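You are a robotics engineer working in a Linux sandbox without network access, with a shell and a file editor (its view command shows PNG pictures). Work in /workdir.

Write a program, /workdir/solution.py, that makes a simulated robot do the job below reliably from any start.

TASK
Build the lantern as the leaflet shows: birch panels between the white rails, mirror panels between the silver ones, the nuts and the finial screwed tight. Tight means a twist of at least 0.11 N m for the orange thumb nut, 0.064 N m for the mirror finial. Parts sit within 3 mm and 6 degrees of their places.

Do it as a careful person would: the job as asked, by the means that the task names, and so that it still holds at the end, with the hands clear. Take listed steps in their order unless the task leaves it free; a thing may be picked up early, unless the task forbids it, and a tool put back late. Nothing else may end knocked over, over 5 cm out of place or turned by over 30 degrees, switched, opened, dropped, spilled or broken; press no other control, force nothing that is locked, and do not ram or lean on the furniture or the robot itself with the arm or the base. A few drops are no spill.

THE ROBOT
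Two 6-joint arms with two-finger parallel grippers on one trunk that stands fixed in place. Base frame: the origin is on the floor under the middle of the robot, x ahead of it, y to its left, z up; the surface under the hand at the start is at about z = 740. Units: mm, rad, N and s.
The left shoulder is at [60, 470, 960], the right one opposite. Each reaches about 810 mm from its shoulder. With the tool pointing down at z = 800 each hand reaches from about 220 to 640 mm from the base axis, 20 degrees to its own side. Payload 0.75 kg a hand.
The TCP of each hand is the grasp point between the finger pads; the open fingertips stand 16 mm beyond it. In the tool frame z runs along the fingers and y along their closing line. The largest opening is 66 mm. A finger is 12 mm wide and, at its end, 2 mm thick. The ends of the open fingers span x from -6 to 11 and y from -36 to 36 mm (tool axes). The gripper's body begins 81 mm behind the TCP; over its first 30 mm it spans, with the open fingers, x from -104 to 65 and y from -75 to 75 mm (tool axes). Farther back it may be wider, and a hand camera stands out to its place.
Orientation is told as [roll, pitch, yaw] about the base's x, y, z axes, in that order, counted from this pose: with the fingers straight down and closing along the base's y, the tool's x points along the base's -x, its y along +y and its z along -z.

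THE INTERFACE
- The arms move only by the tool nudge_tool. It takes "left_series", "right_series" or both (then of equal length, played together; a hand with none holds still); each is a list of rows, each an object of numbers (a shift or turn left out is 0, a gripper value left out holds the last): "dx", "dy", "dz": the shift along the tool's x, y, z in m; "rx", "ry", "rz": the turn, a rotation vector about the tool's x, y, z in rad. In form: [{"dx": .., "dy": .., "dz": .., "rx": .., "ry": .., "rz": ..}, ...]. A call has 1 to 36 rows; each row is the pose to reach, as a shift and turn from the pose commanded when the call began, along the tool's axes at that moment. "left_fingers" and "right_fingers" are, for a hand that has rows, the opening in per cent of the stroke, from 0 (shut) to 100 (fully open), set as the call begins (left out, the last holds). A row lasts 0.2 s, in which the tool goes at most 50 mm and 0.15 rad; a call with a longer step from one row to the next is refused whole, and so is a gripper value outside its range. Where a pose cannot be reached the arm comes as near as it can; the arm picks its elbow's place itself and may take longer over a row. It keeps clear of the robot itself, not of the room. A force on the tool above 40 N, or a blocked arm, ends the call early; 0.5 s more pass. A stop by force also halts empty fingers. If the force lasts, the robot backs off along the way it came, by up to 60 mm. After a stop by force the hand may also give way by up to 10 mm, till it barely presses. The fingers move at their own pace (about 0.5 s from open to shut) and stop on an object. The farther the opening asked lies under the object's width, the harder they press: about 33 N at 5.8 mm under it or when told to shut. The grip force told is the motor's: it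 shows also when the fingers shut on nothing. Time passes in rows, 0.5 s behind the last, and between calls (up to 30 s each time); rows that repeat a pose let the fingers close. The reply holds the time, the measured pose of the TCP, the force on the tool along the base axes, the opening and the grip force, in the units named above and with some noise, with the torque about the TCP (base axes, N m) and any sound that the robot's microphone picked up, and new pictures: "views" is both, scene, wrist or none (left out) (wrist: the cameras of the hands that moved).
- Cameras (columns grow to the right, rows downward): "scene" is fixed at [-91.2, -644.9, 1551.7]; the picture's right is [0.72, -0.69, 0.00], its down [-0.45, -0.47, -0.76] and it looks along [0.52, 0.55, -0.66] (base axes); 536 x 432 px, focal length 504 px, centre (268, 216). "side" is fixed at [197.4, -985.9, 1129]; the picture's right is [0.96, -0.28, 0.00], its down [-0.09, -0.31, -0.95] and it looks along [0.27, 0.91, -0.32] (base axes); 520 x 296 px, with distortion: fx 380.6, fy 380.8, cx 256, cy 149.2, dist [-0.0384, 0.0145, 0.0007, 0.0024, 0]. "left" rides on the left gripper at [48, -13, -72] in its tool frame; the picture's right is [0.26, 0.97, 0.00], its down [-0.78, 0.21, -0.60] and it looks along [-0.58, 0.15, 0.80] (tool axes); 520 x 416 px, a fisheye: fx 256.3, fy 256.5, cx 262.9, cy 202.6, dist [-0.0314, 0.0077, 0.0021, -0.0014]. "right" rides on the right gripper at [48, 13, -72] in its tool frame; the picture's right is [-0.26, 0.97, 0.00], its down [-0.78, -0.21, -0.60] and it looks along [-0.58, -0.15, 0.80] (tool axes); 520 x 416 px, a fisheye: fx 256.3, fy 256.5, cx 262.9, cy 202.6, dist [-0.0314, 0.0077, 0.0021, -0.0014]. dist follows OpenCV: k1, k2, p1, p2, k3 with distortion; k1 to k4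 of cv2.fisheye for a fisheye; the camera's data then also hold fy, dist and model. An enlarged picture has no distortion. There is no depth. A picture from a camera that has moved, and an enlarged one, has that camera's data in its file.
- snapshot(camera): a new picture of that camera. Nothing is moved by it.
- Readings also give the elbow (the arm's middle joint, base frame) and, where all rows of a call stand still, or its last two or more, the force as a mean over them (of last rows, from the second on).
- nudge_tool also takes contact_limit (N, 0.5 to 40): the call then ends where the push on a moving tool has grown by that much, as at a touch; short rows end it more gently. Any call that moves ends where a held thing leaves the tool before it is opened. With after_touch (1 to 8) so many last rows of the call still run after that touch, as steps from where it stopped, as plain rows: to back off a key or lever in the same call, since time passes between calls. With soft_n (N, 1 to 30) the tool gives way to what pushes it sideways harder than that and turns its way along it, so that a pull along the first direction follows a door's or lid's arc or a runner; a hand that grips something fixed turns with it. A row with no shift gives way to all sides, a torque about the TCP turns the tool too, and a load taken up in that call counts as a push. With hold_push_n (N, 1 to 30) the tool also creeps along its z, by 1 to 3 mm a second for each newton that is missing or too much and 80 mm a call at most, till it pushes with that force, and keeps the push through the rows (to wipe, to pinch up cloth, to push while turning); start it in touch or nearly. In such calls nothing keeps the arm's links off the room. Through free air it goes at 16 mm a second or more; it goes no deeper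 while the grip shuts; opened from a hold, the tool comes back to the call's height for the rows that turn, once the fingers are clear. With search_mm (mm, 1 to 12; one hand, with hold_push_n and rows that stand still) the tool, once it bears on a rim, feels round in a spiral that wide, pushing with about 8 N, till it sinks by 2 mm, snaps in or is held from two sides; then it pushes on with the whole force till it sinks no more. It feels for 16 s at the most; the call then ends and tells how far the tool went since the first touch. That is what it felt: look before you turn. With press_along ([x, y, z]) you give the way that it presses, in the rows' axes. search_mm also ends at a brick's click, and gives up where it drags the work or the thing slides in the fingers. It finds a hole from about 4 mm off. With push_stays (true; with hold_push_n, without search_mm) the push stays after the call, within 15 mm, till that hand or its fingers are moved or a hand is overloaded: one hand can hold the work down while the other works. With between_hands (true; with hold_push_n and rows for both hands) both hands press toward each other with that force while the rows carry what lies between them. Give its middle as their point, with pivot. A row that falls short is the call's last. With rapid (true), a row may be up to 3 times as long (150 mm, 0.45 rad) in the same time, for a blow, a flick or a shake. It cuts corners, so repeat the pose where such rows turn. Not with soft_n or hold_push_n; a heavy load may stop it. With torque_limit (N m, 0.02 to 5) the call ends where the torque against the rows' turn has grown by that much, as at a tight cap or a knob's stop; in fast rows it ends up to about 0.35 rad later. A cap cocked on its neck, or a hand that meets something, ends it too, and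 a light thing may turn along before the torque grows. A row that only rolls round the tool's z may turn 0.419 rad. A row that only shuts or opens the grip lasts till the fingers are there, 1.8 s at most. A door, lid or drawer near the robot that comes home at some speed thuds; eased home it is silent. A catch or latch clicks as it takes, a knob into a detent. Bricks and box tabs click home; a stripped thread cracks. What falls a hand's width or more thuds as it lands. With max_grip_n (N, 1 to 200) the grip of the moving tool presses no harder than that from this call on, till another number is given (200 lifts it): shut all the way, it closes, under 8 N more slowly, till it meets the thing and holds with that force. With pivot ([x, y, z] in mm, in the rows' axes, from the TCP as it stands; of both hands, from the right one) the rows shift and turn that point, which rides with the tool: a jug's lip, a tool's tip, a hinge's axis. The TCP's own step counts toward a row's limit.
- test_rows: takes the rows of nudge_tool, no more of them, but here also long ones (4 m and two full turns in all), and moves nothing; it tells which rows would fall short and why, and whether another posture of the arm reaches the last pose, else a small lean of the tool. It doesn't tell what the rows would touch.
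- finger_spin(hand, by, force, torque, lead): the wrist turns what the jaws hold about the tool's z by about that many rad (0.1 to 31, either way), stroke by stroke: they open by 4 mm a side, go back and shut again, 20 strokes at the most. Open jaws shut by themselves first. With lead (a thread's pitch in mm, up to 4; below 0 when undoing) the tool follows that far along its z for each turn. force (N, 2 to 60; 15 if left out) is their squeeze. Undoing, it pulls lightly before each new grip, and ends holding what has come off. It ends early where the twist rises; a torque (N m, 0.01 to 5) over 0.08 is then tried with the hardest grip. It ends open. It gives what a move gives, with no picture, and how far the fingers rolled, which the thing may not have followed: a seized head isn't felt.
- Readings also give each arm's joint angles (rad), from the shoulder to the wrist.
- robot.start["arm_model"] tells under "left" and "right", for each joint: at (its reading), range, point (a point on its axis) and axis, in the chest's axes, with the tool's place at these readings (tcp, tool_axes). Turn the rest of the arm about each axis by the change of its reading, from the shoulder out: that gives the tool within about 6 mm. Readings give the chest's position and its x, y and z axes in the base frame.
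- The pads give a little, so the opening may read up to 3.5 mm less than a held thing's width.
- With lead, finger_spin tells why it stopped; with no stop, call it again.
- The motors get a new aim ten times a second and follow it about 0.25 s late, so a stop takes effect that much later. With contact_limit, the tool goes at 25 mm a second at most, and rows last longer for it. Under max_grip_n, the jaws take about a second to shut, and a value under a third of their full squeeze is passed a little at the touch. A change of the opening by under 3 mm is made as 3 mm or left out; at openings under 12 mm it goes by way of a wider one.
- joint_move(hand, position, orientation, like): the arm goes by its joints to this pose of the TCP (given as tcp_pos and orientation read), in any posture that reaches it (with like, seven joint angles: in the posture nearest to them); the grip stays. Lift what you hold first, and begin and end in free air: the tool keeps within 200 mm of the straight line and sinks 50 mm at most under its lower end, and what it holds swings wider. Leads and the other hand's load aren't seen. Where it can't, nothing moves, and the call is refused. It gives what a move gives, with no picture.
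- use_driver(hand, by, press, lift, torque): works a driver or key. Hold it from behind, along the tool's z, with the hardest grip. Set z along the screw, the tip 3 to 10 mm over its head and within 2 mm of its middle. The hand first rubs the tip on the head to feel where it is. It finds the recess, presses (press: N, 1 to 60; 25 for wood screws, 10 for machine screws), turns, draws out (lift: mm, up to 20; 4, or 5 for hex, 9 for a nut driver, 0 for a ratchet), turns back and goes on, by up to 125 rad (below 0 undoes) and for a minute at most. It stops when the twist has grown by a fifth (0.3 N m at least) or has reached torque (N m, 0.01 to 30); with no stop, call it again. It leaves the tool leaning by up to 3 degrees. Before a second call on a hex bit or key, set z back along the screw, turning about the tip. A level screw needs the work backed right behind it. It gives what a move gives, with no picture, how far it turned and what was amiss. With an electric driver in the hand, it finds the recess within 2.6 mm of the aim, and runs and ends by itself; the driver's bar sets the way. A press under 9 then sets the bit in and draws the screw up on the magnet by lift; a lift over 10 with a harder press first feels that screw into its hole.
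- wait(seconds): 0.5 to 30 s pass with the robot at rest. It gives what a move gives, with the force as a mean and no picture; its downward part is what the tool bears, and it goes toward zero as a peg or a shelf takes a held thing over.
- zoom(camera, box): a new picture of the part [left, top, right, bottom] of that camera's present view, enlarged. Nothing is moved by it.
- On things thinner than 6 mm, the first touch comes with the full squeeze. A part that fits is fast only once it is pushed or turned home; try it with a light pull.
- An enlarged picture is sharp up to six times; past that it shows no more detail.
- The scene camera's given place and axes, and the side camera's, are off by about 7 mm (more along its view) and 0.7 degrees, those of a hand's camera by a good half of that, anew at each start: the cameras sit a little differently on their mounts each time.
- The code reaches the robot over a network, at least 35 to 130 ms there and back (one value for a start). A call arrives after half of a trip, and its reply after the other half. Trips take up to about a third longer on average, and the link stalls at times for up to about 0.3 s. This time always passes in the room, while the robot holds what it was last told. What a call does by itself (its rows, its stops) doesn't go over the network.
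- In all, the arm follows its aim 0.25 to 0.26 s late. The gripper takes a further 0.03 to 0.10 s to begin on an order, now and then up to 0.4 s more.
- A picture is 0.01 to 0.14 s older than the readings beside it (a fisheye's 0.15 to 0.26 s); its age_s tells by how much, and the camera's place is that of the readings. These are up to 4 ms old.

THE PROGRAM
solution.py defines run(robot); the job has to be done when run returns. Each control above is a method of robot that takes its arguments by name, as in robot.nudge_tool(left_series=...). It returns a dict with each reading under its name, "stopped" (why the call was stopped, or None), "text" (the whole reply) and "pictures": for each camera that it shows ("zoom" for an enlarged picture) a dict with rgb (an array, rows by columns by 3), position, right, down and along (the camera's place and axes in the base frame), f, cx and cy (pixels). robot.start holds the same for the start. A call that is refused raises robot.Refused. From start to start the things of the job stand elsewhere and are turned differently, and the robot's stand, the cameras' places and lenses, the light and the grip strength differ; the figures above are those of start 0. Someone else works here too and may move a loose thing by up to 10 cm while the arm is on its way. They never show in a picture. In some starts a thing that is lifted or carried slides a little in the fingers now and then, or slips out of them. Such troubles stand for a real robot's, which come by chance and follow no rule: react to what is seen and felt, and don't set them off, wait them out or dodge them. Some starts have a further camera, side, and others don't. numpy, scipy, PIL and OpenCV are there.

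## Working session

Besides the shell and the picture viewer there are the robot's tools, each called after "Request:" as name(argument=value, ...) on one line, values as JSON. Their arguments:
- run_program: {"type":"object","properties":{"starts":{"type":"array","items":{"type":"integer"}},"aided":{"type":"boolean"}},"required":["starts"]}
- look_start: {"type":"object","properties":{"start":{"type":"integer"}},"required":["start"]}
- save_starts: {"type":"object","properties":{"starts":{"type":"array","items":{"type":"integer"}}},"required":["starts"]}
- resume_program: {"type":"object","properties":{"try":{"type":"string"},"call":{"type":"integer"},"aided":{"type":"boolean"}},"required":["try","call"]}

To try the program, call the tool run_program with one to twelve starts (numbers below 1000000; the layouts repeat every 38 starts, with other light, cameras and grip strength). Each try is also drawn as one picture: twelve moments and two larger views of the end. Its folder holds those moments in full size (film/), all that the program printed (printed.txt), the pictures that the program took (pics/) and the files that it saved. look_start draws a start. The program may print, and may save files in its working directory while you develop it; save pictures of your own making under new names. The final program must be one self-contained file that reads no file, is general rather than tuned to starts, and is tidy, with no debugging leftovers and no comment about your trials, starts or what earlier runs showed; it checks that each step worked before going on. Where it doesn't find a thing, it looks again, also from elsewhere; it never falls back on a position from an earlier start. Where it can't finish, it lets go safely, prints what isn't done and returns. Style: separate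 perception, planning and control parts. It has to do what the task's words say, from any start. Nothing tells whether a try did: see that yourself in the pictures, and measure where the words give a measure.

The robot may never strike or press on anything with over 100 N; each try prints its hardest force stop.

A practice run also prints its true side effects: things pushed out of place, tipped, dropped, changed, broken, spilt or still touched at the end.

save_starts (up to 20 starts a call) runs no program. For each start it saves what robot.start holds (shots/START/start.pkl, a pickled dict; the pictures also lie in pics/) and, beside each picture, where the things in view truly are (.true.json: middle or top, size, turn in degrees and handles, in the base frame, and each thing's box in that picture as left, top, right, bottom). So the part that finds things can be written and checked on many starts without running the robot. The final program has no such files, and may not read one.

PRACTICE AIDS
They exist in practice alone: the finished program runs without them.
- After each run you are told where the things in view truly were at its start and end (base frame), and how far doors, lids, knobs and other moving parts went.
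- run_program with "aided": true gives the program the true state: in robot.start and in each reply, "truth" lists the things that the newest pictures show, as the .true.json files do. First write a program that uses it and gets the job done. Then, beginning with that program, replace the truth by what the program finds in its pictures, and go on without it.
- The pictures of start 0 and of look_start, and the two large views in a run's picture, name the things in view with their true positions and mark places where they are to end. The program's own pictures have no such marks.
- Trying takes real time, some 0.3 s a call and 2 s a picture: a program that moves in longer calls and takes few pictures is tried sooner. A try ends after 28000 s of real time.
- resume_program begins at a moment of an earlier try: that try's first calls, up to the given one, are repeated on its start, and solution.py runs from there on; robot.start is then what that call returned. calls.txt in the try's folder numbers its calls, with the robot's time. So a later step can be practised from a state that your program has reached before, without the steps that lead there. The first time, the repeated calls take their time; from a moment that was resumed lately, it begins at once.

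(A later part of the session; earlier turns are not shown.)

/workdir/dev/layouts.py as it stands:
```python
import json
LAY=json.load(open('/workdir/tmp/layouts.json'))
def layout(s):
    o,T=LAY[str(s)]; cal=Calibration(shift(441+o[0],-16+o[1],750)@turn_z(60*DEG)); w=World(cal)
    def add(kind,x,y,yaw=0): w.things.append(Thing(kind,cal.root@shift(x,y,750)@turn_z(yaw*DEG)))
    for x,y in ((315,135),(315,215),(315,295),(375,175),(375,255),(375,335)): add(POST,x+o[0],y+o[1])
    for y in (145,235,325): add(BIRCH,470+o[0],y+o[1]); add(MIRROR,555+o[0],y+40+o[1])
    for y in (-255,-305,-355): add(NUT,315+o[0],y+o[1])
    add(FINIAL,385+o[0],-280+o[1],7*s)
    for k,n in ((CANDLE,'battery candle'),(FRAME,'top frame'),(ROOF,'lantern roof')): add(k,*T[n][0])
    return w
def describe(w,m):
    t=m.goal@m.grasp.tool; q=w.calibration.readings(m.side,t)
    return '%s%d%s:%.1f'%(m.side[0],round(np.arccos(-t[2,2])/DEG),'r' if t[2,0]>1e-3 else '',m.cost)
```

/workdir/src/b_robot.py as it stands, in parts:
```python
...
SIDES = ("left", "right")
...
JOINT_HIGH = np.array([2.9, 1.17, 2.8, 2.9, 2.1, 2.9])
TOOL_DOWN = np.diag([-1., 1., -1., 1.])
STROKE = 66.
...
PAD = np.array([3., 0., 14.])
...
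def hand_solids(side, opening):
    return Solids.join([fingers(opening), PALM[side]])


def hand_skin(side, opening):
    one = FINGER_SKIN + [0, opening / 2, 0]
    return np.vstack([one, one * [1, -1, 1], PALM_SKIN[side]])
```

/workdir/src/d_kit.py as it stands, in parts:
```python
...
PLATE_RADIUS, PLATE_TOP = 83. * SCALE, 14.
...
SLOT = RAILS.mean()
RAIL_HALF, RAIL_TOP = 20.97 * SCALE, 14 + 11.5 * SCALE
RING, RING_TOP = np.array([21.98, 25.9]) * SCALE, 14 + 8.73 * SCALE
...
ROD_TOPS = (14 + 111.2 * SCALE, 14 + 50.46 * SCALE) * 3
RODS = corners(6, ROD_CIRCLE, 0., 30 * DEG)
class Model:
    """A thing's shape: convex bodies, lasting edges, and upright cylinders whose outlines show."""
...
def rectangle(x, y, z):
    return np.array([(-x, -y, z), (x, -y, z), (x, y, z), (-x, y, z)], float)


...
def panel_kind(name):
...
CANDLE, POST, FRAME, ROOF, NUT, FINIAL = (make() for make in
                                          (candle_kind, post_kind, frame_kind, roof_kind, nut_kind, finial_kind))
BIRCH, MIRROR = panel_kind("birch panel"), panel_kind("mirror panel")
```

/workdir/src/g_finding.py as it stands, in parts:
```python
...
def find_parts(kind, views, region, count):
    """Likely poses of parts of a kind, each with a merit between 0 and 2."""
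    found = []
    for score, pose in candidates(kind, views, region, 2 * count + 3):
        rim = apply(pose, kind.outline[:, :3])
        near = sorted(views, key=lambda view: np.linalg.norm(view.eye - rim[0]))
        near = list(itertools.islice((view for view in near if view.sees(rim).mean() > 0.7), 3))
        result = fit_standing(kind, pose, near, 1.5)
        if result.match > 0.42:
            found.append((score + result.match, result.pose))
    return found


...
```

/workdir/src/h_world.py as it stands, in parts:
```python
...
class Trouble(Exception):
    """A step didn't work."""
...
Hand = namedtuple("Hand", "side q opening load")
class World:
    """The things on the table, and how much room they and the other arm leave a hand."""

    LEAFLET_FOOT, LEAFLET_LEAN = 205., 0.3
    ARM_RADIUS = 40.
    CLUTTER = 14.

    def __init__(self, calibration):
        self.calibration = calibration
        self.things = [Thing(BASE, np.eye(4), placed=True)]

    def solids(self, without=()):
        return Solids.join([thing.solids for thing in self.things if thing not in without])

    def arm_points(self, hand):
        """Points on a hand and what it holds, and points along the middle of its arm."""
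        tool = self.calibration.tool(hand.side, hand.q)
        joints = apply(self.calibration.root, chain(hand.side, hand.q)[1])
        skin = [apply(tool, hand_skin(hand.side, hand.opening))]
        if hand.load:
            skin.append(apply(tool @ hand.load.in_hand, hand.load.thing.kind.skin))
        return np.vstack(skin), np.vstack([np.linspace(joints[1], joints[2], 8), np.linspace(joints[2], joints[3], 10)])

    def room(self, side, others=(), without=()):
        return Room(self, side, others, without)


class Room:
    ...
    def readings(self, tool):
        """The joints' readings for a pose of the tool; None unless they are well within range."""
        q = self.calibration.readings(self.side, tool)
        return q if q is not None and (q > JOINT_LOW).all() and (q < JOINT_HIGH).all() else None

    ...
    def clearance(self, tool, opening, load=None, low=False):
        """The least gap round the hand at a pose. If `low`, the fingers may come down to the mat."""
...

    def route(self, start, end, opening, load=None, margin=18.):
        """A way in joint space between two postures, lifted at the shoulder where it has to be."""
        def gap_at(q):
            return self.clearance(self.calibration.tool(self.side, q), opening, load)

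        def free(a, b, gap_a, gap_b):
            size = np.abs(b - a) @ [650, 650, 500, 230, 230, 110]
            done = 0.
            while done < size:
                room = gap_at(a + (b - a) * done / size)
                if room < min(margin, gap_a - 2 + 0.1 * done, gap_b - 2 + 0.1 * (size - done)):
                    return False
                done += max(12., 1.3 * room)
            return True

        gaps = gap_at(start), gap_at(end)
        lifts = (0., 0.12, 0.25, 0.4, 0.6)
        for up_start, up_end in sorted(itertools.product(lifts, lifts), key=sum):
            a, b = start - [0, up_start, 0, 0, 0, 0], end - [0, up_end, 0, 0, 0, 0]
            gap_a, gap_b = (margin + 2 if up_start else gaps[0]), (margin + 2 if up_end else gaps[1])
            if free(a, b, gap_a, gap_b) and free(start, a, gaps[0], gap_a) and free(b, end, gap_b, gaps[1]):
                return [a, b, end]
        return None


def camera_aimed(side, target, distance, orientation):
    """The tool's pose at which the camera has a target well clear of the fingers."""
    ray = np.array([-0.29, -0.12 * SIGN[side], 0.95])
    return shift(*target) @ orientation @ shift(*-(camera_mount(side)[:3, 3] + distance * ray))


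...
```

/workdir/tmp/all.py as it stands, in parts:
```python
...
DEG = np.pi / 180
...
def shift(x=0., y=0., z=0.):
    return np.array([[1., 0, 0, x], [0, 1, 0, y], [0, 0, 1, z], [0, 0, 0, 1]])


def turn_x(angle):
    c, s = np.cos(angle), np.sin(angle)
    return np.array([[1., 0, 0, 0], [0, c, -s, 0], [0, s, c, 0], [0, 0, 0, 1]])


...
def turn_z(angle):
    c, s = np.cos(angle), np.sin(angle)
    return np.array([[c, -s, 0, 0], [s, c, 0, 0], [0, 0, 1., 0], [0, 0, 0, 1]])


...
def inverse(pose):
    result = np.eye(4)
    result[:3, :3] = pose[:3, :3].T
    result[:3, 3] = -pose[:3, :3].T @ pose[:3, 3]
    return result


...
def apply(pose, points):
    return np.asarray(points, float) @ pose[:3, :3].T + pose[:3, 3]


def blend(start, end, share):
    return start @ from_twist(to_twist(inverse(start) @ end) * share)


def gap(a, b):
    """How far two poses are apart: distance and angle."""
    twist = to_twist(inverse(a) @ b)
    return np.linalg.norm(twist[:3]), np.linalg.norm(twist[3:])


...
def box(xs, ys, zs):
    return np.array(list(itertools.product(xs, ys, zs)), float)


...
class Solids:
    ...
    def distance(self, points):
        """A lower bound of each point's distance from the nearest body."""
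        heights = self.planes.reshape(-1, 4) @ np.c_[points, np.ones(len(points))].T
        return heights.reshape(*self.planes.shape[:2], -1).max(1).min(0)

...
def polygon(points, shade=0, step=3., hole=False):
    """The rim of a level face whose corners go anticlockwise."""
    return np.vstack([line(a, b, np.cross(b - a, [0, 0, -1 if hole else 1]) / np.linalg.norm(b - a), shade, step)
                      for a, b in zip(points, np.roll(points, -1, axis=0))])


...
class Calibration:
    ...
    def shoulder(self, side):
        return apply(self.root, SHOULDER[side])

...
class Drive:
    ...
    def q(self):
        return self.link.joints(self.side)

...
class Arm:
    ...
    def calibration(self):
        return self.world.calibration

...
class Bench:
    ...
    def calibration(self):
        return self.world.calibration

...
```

View /workdir/tmp/a.png

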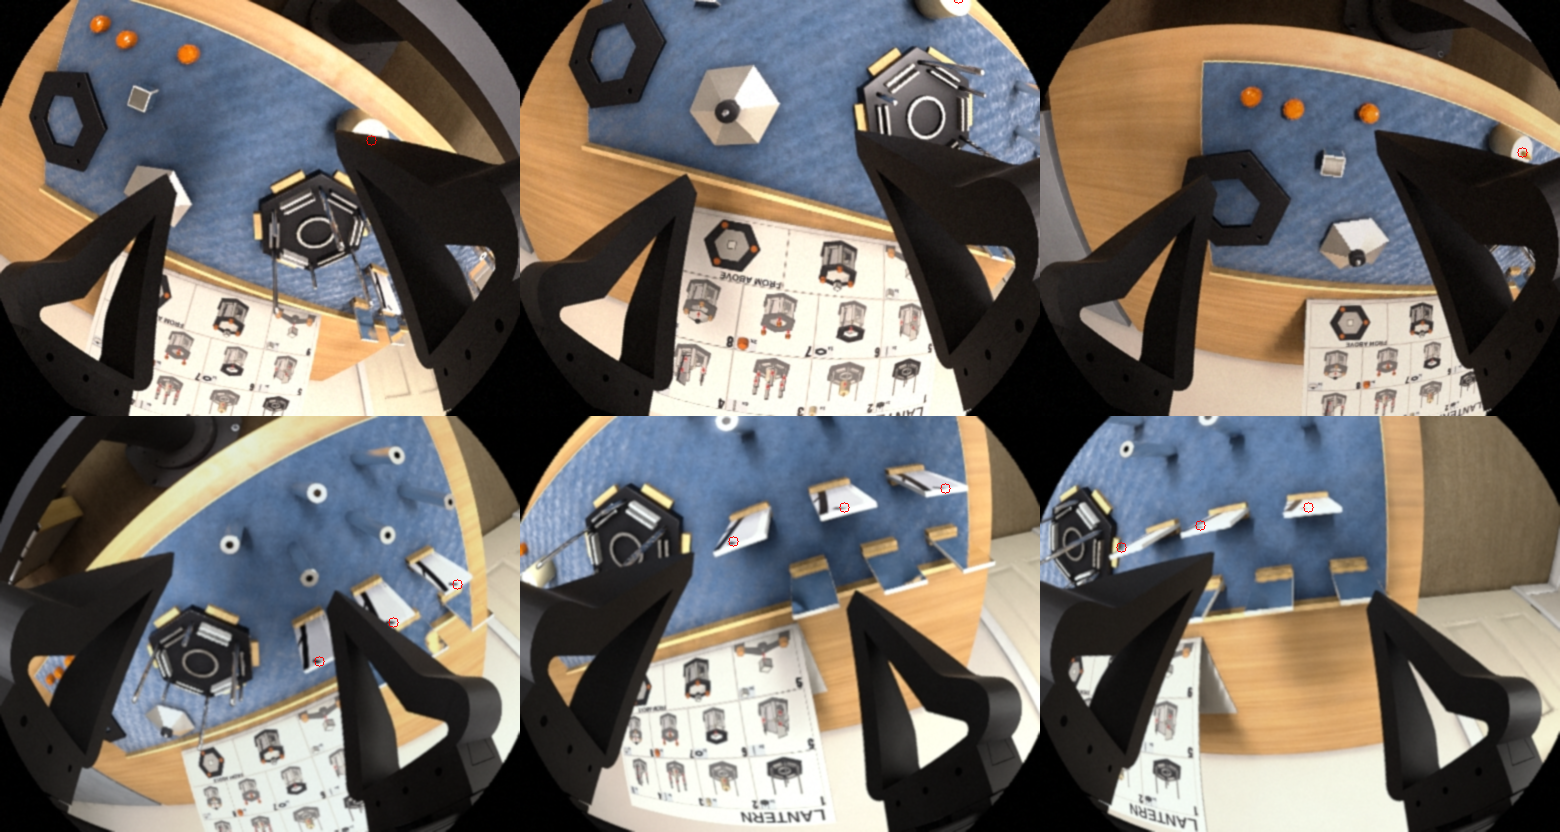

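```bash
cd /workdir; sed -i 's/region, 2 \* count + 3)/region, 3 * count + 3)/' src/g_finding.py
cat > src/i_grasps.py <<'EOF'


# ======================================================================
# Planning: which hand takes a part, and how
# ======================================================================

# A place to take a part from or to put it: its pose, the turns that do as well, the way out of it
# as steps aside (along the part's x) and up, and the angles by which the hand may stand askew there.
Place = namedtuple("Place", "pose turns way skews", defaults=[(0.,)])
Stance = namedtuple("Stance", "cost side grasp pose tool")
# One hand takes a part and one puts it. If they aren't the same, it changes hands at the meeting.
Move = namedtuple("Move", "cost take put meeting", defaults=[None])
Meeting = namedtuple("Meeting", "pose giver taker")

PLAY_TO_TAKE, PLAY_TO_LEAVE = 18., 10.
LEAST_GAP = 2.
HANDOVER_APPROACH = 45.


def along(pose, aside, up):
    """The shift that takes a part from its place to a point of the way out."""
    return shift(*aside * pose[:3, 0] + [0, 0, up])


def strain(q):
    """How awkward a posture is: stretched out, twisted, or with the wrist nearly straight."""
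    return max(0., 0.95 - q[2]) * 3 + max(0., 0.6 - q[4]) * 4 + abs(q[3]) * 0.4 + abs(q[5]) * 0.15


def least_gap(room, tools, opening):
    """The least gap round the hand along straight lines through some poses."""
    least = np.inf
    for start, end in zip(tools, tools[1:]):
        done, length = 0., gap(start, end)[0]
        while least >= LEAST_GAP and done < length:
            here = room.clearance(blend(start, end, done / length), opening, low=True)
            least, done = min(least, here), done + max(5., 1.5 * here)
    return least


def stance(room, place, grasp, play, limit=np.inf):
    """The best way to stand at a place with a grasp, at a cost under a limit; None if there is none."""
    reached = []
    for turn, skew in itertools.product(place.turns, place.skews):
        pose = place.pose @ turn
        tool = pose @ grasp.tool @ shift(*PAD) @ turn_x(skew) @ shift(*-PAD)
        low = room.readings(tool)
        high = None if low is None else room.readings(along(pose, *place.way[-1]) @ tool)
        if high is not None and np.abs(high - low).max() < 1.:
            reached.append(Stance(max(strain(low), strain(high)) + abs(skew) * 12, room.side, grasp, pose, tool))
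    best = None
    for option in sorted(reached, key=lambda option: option.cost):
        if option.cost >= limit:
            break
        tool = option.tool
        least = least_gap(room, [tool, shift(z=place.way[-1][1]) @ tool], min(grasp.width + play, STROKE))
        if least >= LEAST_GAP and len(place.way) > 1:
            tools = [tool] + [along(option.pose, *step) @ tool for step in place.way]
            least = min(least, least_gap(room, tools, grasp.width))
        cost = option.cost + max(0., 7 - least) * 0.15
        if least >= LEAST_GAP and cost < limit:
            best, limit = option._replace(cost=cost), cost
    return best


def plan_move(rooms, kind, starts, goal, limit):
    """The easiest way for one hand to carry a part from one of some places to a goal.

    Returns the start's index and the move, or None.
    """
    best = None
    for grasp, room in itertools.product(kind.grasps, rooms):
        if grasp.cost >= limit:
            break
        put = stance(room, goal, grasp, PLAY_TO_LEAVE, limit - grasp.cost)
        for index, start in enumerate(starts if put else []):
            take = stance(room, start, grasp, PLAY_TO_TAKE, 2 * (limit - grasp.cost - put.cost))
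            if take:
                limit = grasp.cost + put.cost + take.cost / 2
                best = index, Move(limit, take, put)
    return best


def hands_gap(one, one_tool, other, other_tool, opening):
    """The gap between two hands on one part."""
    between = inverse(one_tool) @ other_tool
    return min(hand_solids(one, opening).distance(apply(between, hand_skin(other, opening))).min(),
               hand_solids(other, opening).distance(apply(inverse(between), hand_skin(one, opening))).min())


def plan_meeting(rooms, world, giver, giver_tool, taker, taker_tool):
    """A pose of a part in the air at which both hands, given in the part's axes, are at ease."""
    if hands_gap(giver, giver_tool, taker, taker_tool, 20.) < 7.:
        return None
    rooms, options = {room.side: room for room in rooms}, []
    middle = (apply(giver_tool, PAD) + apply(taker_tool, PAD)) / 2
    for yaw, pitch, aside in itertools.product(range(0, 360, 15), (0, -20, 20), (0, -70, 70)):
        pose = shift(*world.from_robot(-130, aside, 250)) @ turn_z(yaw * DEG) @ turn_x(pitch * DEG) @ shift(*-middle)
        postures = (rooms[side].readings(pose @ tool @ shift(z=-back)) for back in (0, HANDOVER_APPROACH)
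                    for side, tool in ((giver, giver_tool), (taker, taker_tool)))
        postures = list(itertools.takewhile(lambda q: q is not None, postures))
        if len(postures) == 4:
            options.append((sum(map(strain, postures)) / 4 + abs(pitch) / 60, pose))
    for cost, pose in sorted(options, key=lambda option: option[0]):
        if min(rooms[giver].clearance(pose @ giver_tool, STROKE), rooms[taker].clearance(pose @ taker_tool, STROKE)) > 20:
            return cost, Meeting(pose, giver_tool, taker_tool)
    return None


def plan_handover(rooms, world, kind, starts, goal, limit):
    """As `plan_move`, but with the part passed from one hand to the other."""
    puts = [stance(room, goal, grasp, PLAY_TO_LEAVE, limit - grasp.cost) for grasp in kind.grasps for room in rooms]
    puts = sorted(filter(None, puts), key=lambda put: put.cost + put.grasp.cost)[:24]
    takes = [(index, stance(room, start, grasp, PLAY_TO_TAKE, limit - grasp.cost))
             for room in rooms if any(put.side != room.side for put in puts)
             for index, start in enumerate(starts) for grasp in kind.grasps]
    pairs = [((take.cost + take.grasp.cost) / 2 + put.cost + put.grasp.cost, index, take, put)
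             for (index, take), put in itertools.product(takes, puts) if take and take.side != put.side]
    best, tried = None, set()
    for cost, index, take, put in sorted(pairs, key=lambda pair: pair[0]):
        if cost + 0.5 >= limit:
            break
        if (take.side, id(take.grasp), id(put.grasp)) not in tried:
            tried.add((take.side, id(take.grasp), id(put.grasp)))
            for turn in kind.turns:
                found = plan_meeting(rooms, world, take.side, take.grasp.tool, put.side, turn @ put.grasp.tool)
                if found and cost + found[0] < limit:
                    limit = cost + found[0]
                    best = index, Move(limit, take, put, found[1])
    return best


def free_spots(world, kind):
    """Free places on the mat between the arms, the handiest first."""
    solids, spots = world.solids(), []
    for ahead, aside in itertools.product(range(-135, 100, 35), range(-280, 281, 35)):
        spot = world.from_robot(ahead, aside, 0)
        if ahead - kind.radius > World.MAT_NEAR and solids.distance(np.array([spot + [0, 0, 5]]))[0] > kind.radius + 38:
            spots.append((max(np.linalg.norm(spot - world.calibration.shoulder(side)) for side in SIDES), spot))
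    return [shift(*spot) for _, spot in sorted(spots, key=lambda entry: entry[0])]


def plan_stopover(rooms, world, kind, starts, goal, limit):
    """As `plan_move`, but to a spot on the mat from where the goal is easier. The cost is of both legs."""
    best, yaws = None, np.arange(0, 360 / kind.folds, 30) * DEG if kind.folds else [0.]
    for spot, yaw in itertools.product(free_spots(world, kind)[:12:2], yaws):
        stop = Place(spot @ turn_z(yaw), kind.turns, [(0, 45)])
        second = plan_move(rooms, kind, [stop], goal, limit - 0.5)
        first = second and plan_move(rooms, kind, starts, stop, limit - second[1].cost)
        if first:
            best = first[0], first[1]._replace(cost=first[1].cost + second[1].cost)
            limit = best[1].cost - 0.5
    return best
EOF
python3 - <<'EOF'
p='/workdir/src/h_world.py'; s=open(p).read()
s=s.replace("    CLUTTER = 14.\n","    CLUTTER, OVER_ALL = 14., 140.\n    MAT_NEAR = -160.\n")
s=s.replace("    def solids(self, without=()):",'''    def from_robot(self, ahead, aside, up):
        """A point given from the middle of the base along the robot's axes."""
        return self.calibration.root[:3, :3] @ (ahead, aside, up)

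    def loose(self, kind):
        return [thing for thing in self.things if thing.kind is kind and not thing.placed]

    def solids(self, without=()):''')
a=s.index("    def route(self"); b=s.index("def camera_aimed(")
s=s[:a]+'''    def climb(self, q, opening, load):
        """Postures straight up from one, till the hand and its load are over all or the reach ends."""
        tool = self.calibration.tool(self.side, q)
        lowest = self.world.arm_points(Hand(self.side, q, opening, load))[0][:, 2].min()
        path = [q]
        for rise in np.arange(15, World.OVER_ALL - lowest + 15, 15):
            higher = self.readings(shift(z=rise) @ tool)
            if higher is None or np.abs(higher - path[-1]).max() > 0.2:
                break
            path.append(higher)
        return path

    def route(self, start, end, opening, load=None, margin=18.):
        """A way between two postures: straight up, across in joint space, and straight down.

        The middle is lifted at the shoulder where it has to be.
        """
        def gap_at(q):
            return self.clearance(self.calibration.tool(self.side, q), opening, load)

        def free(a, b):
            size, done = np.abs(b - a) @ LEVERS, 0.
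            gap_a, gap_b = (gap_at(q) if any(q is end for end in ends) else margin + 2 for q in (a, b))
            while done < size:
                room = gap_at(a + (b - a) * done / size)
                if room < min(margin, gap_a - 2 + 0.1 * done, gap_b - 2 + 0.1 * (size - done)):
                    return False
                done += max(12., 1.3 * room)
            return True

        def exits(q):
            path = self.climb(q, opening, load)
            least = min(margin, gap_at(q)) - 2
            path = path[:1] + list(itertools.takewhile(lambda higher: gap_at(higher) > least, path[1:]))
            return [path, path[:1]] if len(path) > 1 else [path]

        ends = [start, end]
        if np.abs(end - start) @ LEVERS < 150 and free(start, end):
            return [end]
        lifts = (0., 0.12, 0.25, 0.4, 0.6)
        for up, down in itertools.product(exits(start), exits(end)):
            ends = [up[-1], down[-1]]
            for extra in sorted(itertools.product(lifts, lifts), key=sum):
                a, b = (q - [0, lift, 0, 0, 0, 0] if lift else q for q, lift in zip(ends, extra))
                if free(a, b) and free(ends[0], a) and free(b, ends[1]):
                    return up[1:] + [a, b] + down[::-1]
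        return None


'''+s[b:]
open(p,'w').write(s)
p='/workdir/src/b_robot.py'; s=open(p).read()
s=s.replace("TOOL_DOWN =","LEVERS = np.array([650., 650, 500, 230, 230, 110])\nTOOL_DOWN =",1)
open(p,'w').write(s)
p='/workdir/src/d_kit.py'; s=open(p).read()
s=s.replace('''BIRCH, MIRROR = panel_kind("birch panel"), panel_kind("mirror panel")
''','''BIRCH, MIRROR = panel_kind("birch panel"), panel_kind("mirror panel")
PANELS = (BIRCH, MIRROR)
HOLDER = Model([box((-11, 11), (-24, 24), (0, 13))], [polygon(rectangle(11, 24, 13))])
KIT = {CANDLE: 1, POST: 6, BIRCH: 3, MIRROR: 3, FRAME: 1, NUT: 3, ROOF: 1, FINIAL: 1}

POST_TOP = PLATE_TOP + 94.3
FRAME_TOP = POST_TOP + 8.2
ROOF_FOOT = FRAME_TOP - 5.5
KNOB_TOP, STUD_TOP = ROOF_FOOT + 39.8, ROOF_FOOT + 48.5

# Where a part belongs: its pose there, the turns that do as well, the height of its underside when
# it first meets what takes it, and the way out as steps aside (along the part's x) and up.
Seat = namedtuple("Seat", "kind pose turns mouth way")


def seat(kind, pose, mouth, turns=None, way=None):
    return Seat(kind, pose, turns or kind.turns, mouth, way or [(0, mouth - pose[2, 3] + 22)])


def panel_seat(kind, side):
    """A panel comes down beside the two posts and then goes in between them."""
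    over = RAIL_TOP - PLATE_TOP + 6
    return seat(kind, turn_z(side * 60 * DEG) @ shift(SLOT, 0, PLATE_TOP), RAIL_TOP,
                way=[(0, over), (12, over), (12, POST_TOP - PLATE_TOP + 15)])


def leaflet(white_sides):
    """The leaflet's steps in their order, each a list of seats."""
    return [[seat(CANDLE, shift(z=PLATE_TOP), RING_TOP, way=[(0, ROD_TOPS[1] - PLATE_TOP + 15)])],
            [seat(POST, shift(*RODS[rod, :2], PLATE_TOP), ROD_TOPS[rod]) for rod in range(6)],
            [panel_seat(BIRCH, side) for side in range(6) if side in white_sides],
            [panel_seat(MIRROR, side) for side in range(6) if side not in white_sides],
            [seat(FRAME, shift(z=POST_TOP), ROD_TOPS[0])],
            [seat(NUT, shift(*RODS[rod, :2], FRAME_TOP), ROD_TOPS[rod]) for rod in (0, 2, 4)],
            [seat(ROOF, shift(z=ROOF_FOOT), FRAME_TOP, way=[(0, 45)])],
            [seat(FINIAL, shift(z=KNOB_TOP), STUD_TOP, NUT.turns)]]
''')
open(p,'w').write(s)
EOF
cat >> src/i_grasps.py <<'EOF'


def standing_place(thing):
    """Where a loose part stands, as a place to take it from. A panel may be taken askew."""
    skews = np.array([0, -4, 4, -8, 8]) * DEG if thing.kind in PANELS else (0.,)
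    return Place(thing.pose, thing.kind.turns, [(0, 36 if thing.kind in PANELS else 50)], skews)


def plan_next(world, seat):
    """Which loose part goes to a seat, and its next move: straight there if that is easy enough."""
    kind, rooms = seat.kind, [world.room(side) for side in SIDES]
    things = world.loose(kind)
    starts, goal = [standing_place(thing) for thing in things], Place(seat.pose, seat.turns, seat.way)
    detour, limit = 2., 12.
    best = plan_move(rooms, kind, starts, goal, limit)
    if best is None or best[1].cost > detour + 1.2:
        planner = plan_handover if kind in PANELS else plan_stopover
        best = planner(rooms, world, kind, starts, goal, best[1].cost - detour if best else limit) or best
    if best is None:
        raise Trouble("no way to bring the %s to its place" % kind.name)
    return things[best[0]], best[1]
EOF
cat > tmp/p1.py <<'EOF'
exec(open('/workdir/dev/lib.py').read()); exec(open('/workdir/dev/layouts.py').read())
def ds(st): return '%s%d%s'%(st.side[0],round(np.arccos(-st.grasp.tool[2,2])/DEG),'r' if st.grasp.tool[2,0]>1e-3 else '')+('s' if gap(st.pose@st.grasp.tool,st.tool)[1]>.01 else '')
for s in [int(a) for a in sys.argv[1].split(',')]:
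    w=layout(s); t0=time.time(); out=[]
    for step in leaflet([1,3,5]):
        out.append('|')
        for st in sorted(step,key=lambda st:-st.pose[:3,3]@w.from_robot(1,0,0)):
            for k in range(3):
                try: th,m=plan_next(w,st)
                except Trouble: out.append('--'); th=w.loose(st.kind)[0]; break
                stop=m.put.pose[2,3]<1
                out.append(ds(m.take)+('>'+ds(m.put) if m.meeting else '')+':%.1f'%m.cost+('+' if stop else ''))
                if not stop: break
                th.pose=m.put.pose
            th.pose,th.placed=st.pose,True
    print(s,LAY[str(s)][0],*out,'t%.0f'%(time.time()-t0),flush=True)
EOF
(python3 tmp/p1.py 0,1,3,4,5 > tmp/o1.txt 2>&1 &); python3 tmp/p1.py 9,10,14,17,18; sleep 20; cat tmp/o1.txt
```

```text
9 [-50, 50] | r10:1.4 | l20:0.9 l10:0.2 l10:0.3 l20:0.5 l10:0.3 l10:0.3 | l20:0.8 l10:0.6 l10:0.7 | l10:0.4 l70>r10:6.2 l10:0.5 | r10:0.5 | r20:1.1 r30:1.8 r10:1.0 | r20:0.6 | r20:0.7 t11
10 [50, 0] | r20:1.6 | r30:1.3 l30:1.5 l20:0.6 l40:2.4 l20:0.4 l30:1.1 | l50:5.5 l30:3.1 l30:2.9 | l30:1.7 -- l20:1.4 | r20:0.4 | r30:1.6 r40:2.3 r10:1.1 | r30:1.0 | r30:1.1 t9
14 [50, -50] | r10:1.0 | r30:0.7 l40:2.2 l30:1.0 r40:1.9 l20:0.8 l40:1.8 | -- -- l50:5.0 | l30:2.7 l70>r10:6.3 l40:3.4 | r10:0.4 | r20:1.1 r30:1.7 r10:1.1 | r20:0.4 | r20:0.8 t24
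17 [0, 50] | r40:2.3+ l10:0.5 | l30:1.1 l20:0.4 l10:0.2 l20:0.9 l10:0.2 l20:0.5 | l20:1.8 l10:0.6 l20:1.0 | l10:0.4 -- l10:0.5 | r20:0.6 | r30:1.6 r40:2.3 r10:1.0 | l20:0.6 | r30:1.1 t16
18 [100, 0] | r70:7.1 | r40:1.7 l40:2.1 l30:1.0 l20:0.8+ r20:0.4 l20:0.6 l40:1.9 | -- -- l50:4.6 | l30s:3.4 -- l30s:3.6 | r30:1.3 | r40:2.2 r40:2.7 r20:1.1 | r30:1.6 | r40:1.7 t11
0 [0, 0] | r10:1.1 | r30:0.7 l20:0.9 l20:0.4 l40:1.7 l10:0.2 l30:0.9 | l40:3.4 l10:1.1 l30:2.0 | l20:0.9 l70>r10:6.1 l20:0.8 | r10:0.4 | r20:1.1 r30:1.6 r10:1.1 | r20:0.6 | r20:0.7 t11
1 [0, -50] | r30:2.8+ r10:0.6 | r20:0.2 r30:1.0 l20:0.8 r30:1.5 l20:0.4 l30:1.5 | l50:5.1 l70>r10:6.4 l40:4.3 | l30:1.7 l70>r10:5.2 l20:1.7 | r10:0.3 | r20:1.1 r20:1.2 r10:1.1 | r10:0.5 | r10:0.6 t26
3 [0, 150] | l10:0.5 | l20:0.4 l10:0.3 l10:0.3 l10:0.3 l10:0.3 l10:0.3 | l10:0.5 l10:0.6 l10:0.4 | l10:0.3 l10:1.0 l10:0.5 | r40:2.2 | l20:1.2 l30:1.8 r30:1.7 | l10:1.0 | l30:1.3 t5
4 [0, 100] | r40:2.6+ l10:0.6 | l20:0.8 l10:0.2 l10:0.2 l20:0.4 l10:0.3 l10:0.3 | l20:0.8 l10:0.6 l10:0.4 | l10:0.3 l30:3.3 l10:0.5 | r30:1.3 | l30:1.4 r10:1.4+ l10:1.0 r20:1.1 | r40:1.7 | r40:1.7 t12
5 [100, 50] | r10:4.4+ l20r:4.2 | r50:3.4 l30:1.6 l20:0.8 l40:2.0 l20:0.4 l30:0.9 | -- l20:2.1 l30:2.5 | l30s:2.4 -- l20s:2.3 | r40:1.6 | r40:3.1 r10:1.3+ l20:1.1 r30:1.5 | r40:2.2 | r40:2.3 t10
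```

```bash
cd /workdir && wc -l src/*.py dev/*.py && cat build.sh
```

```text
   161 src/a_geometry.py
   109 src/b_robot.py
    53 src/c_edges.py
   193 src/d_kit.py
   187 src/e_vision.py
   100 src/f_calibration.py
   162 src/g_finding.py
   191 src/h_world.py
   174 src/i_grasps.py
   150 src/k_control.py
   106 src/l_arm.py
    97 src/m_start.py
   105 dev/base.py
    31 dev/e1.py
    39 dev/e2.py
    41 dev/e3.py
    16 dev/e4.py
    47 dev/e5.py
    19 dev/e6.py
    22 dev/e7.py
    72 dev/e8.py
    65 dev/harness.py
    14 dev/layouts.py
    26 dev/lib.py
    68 dev/vis.py
    51 dev/xlib.py
  2299 total
#!/bin/bash
cd /workdir; cat src/[a-z]_*.py dev/harness.py dev/$1.py > solution.py; python3 -m pyflakes solution.py 2>/dev/null | head; python3 -c "exec(open('solution.py').read())"
```

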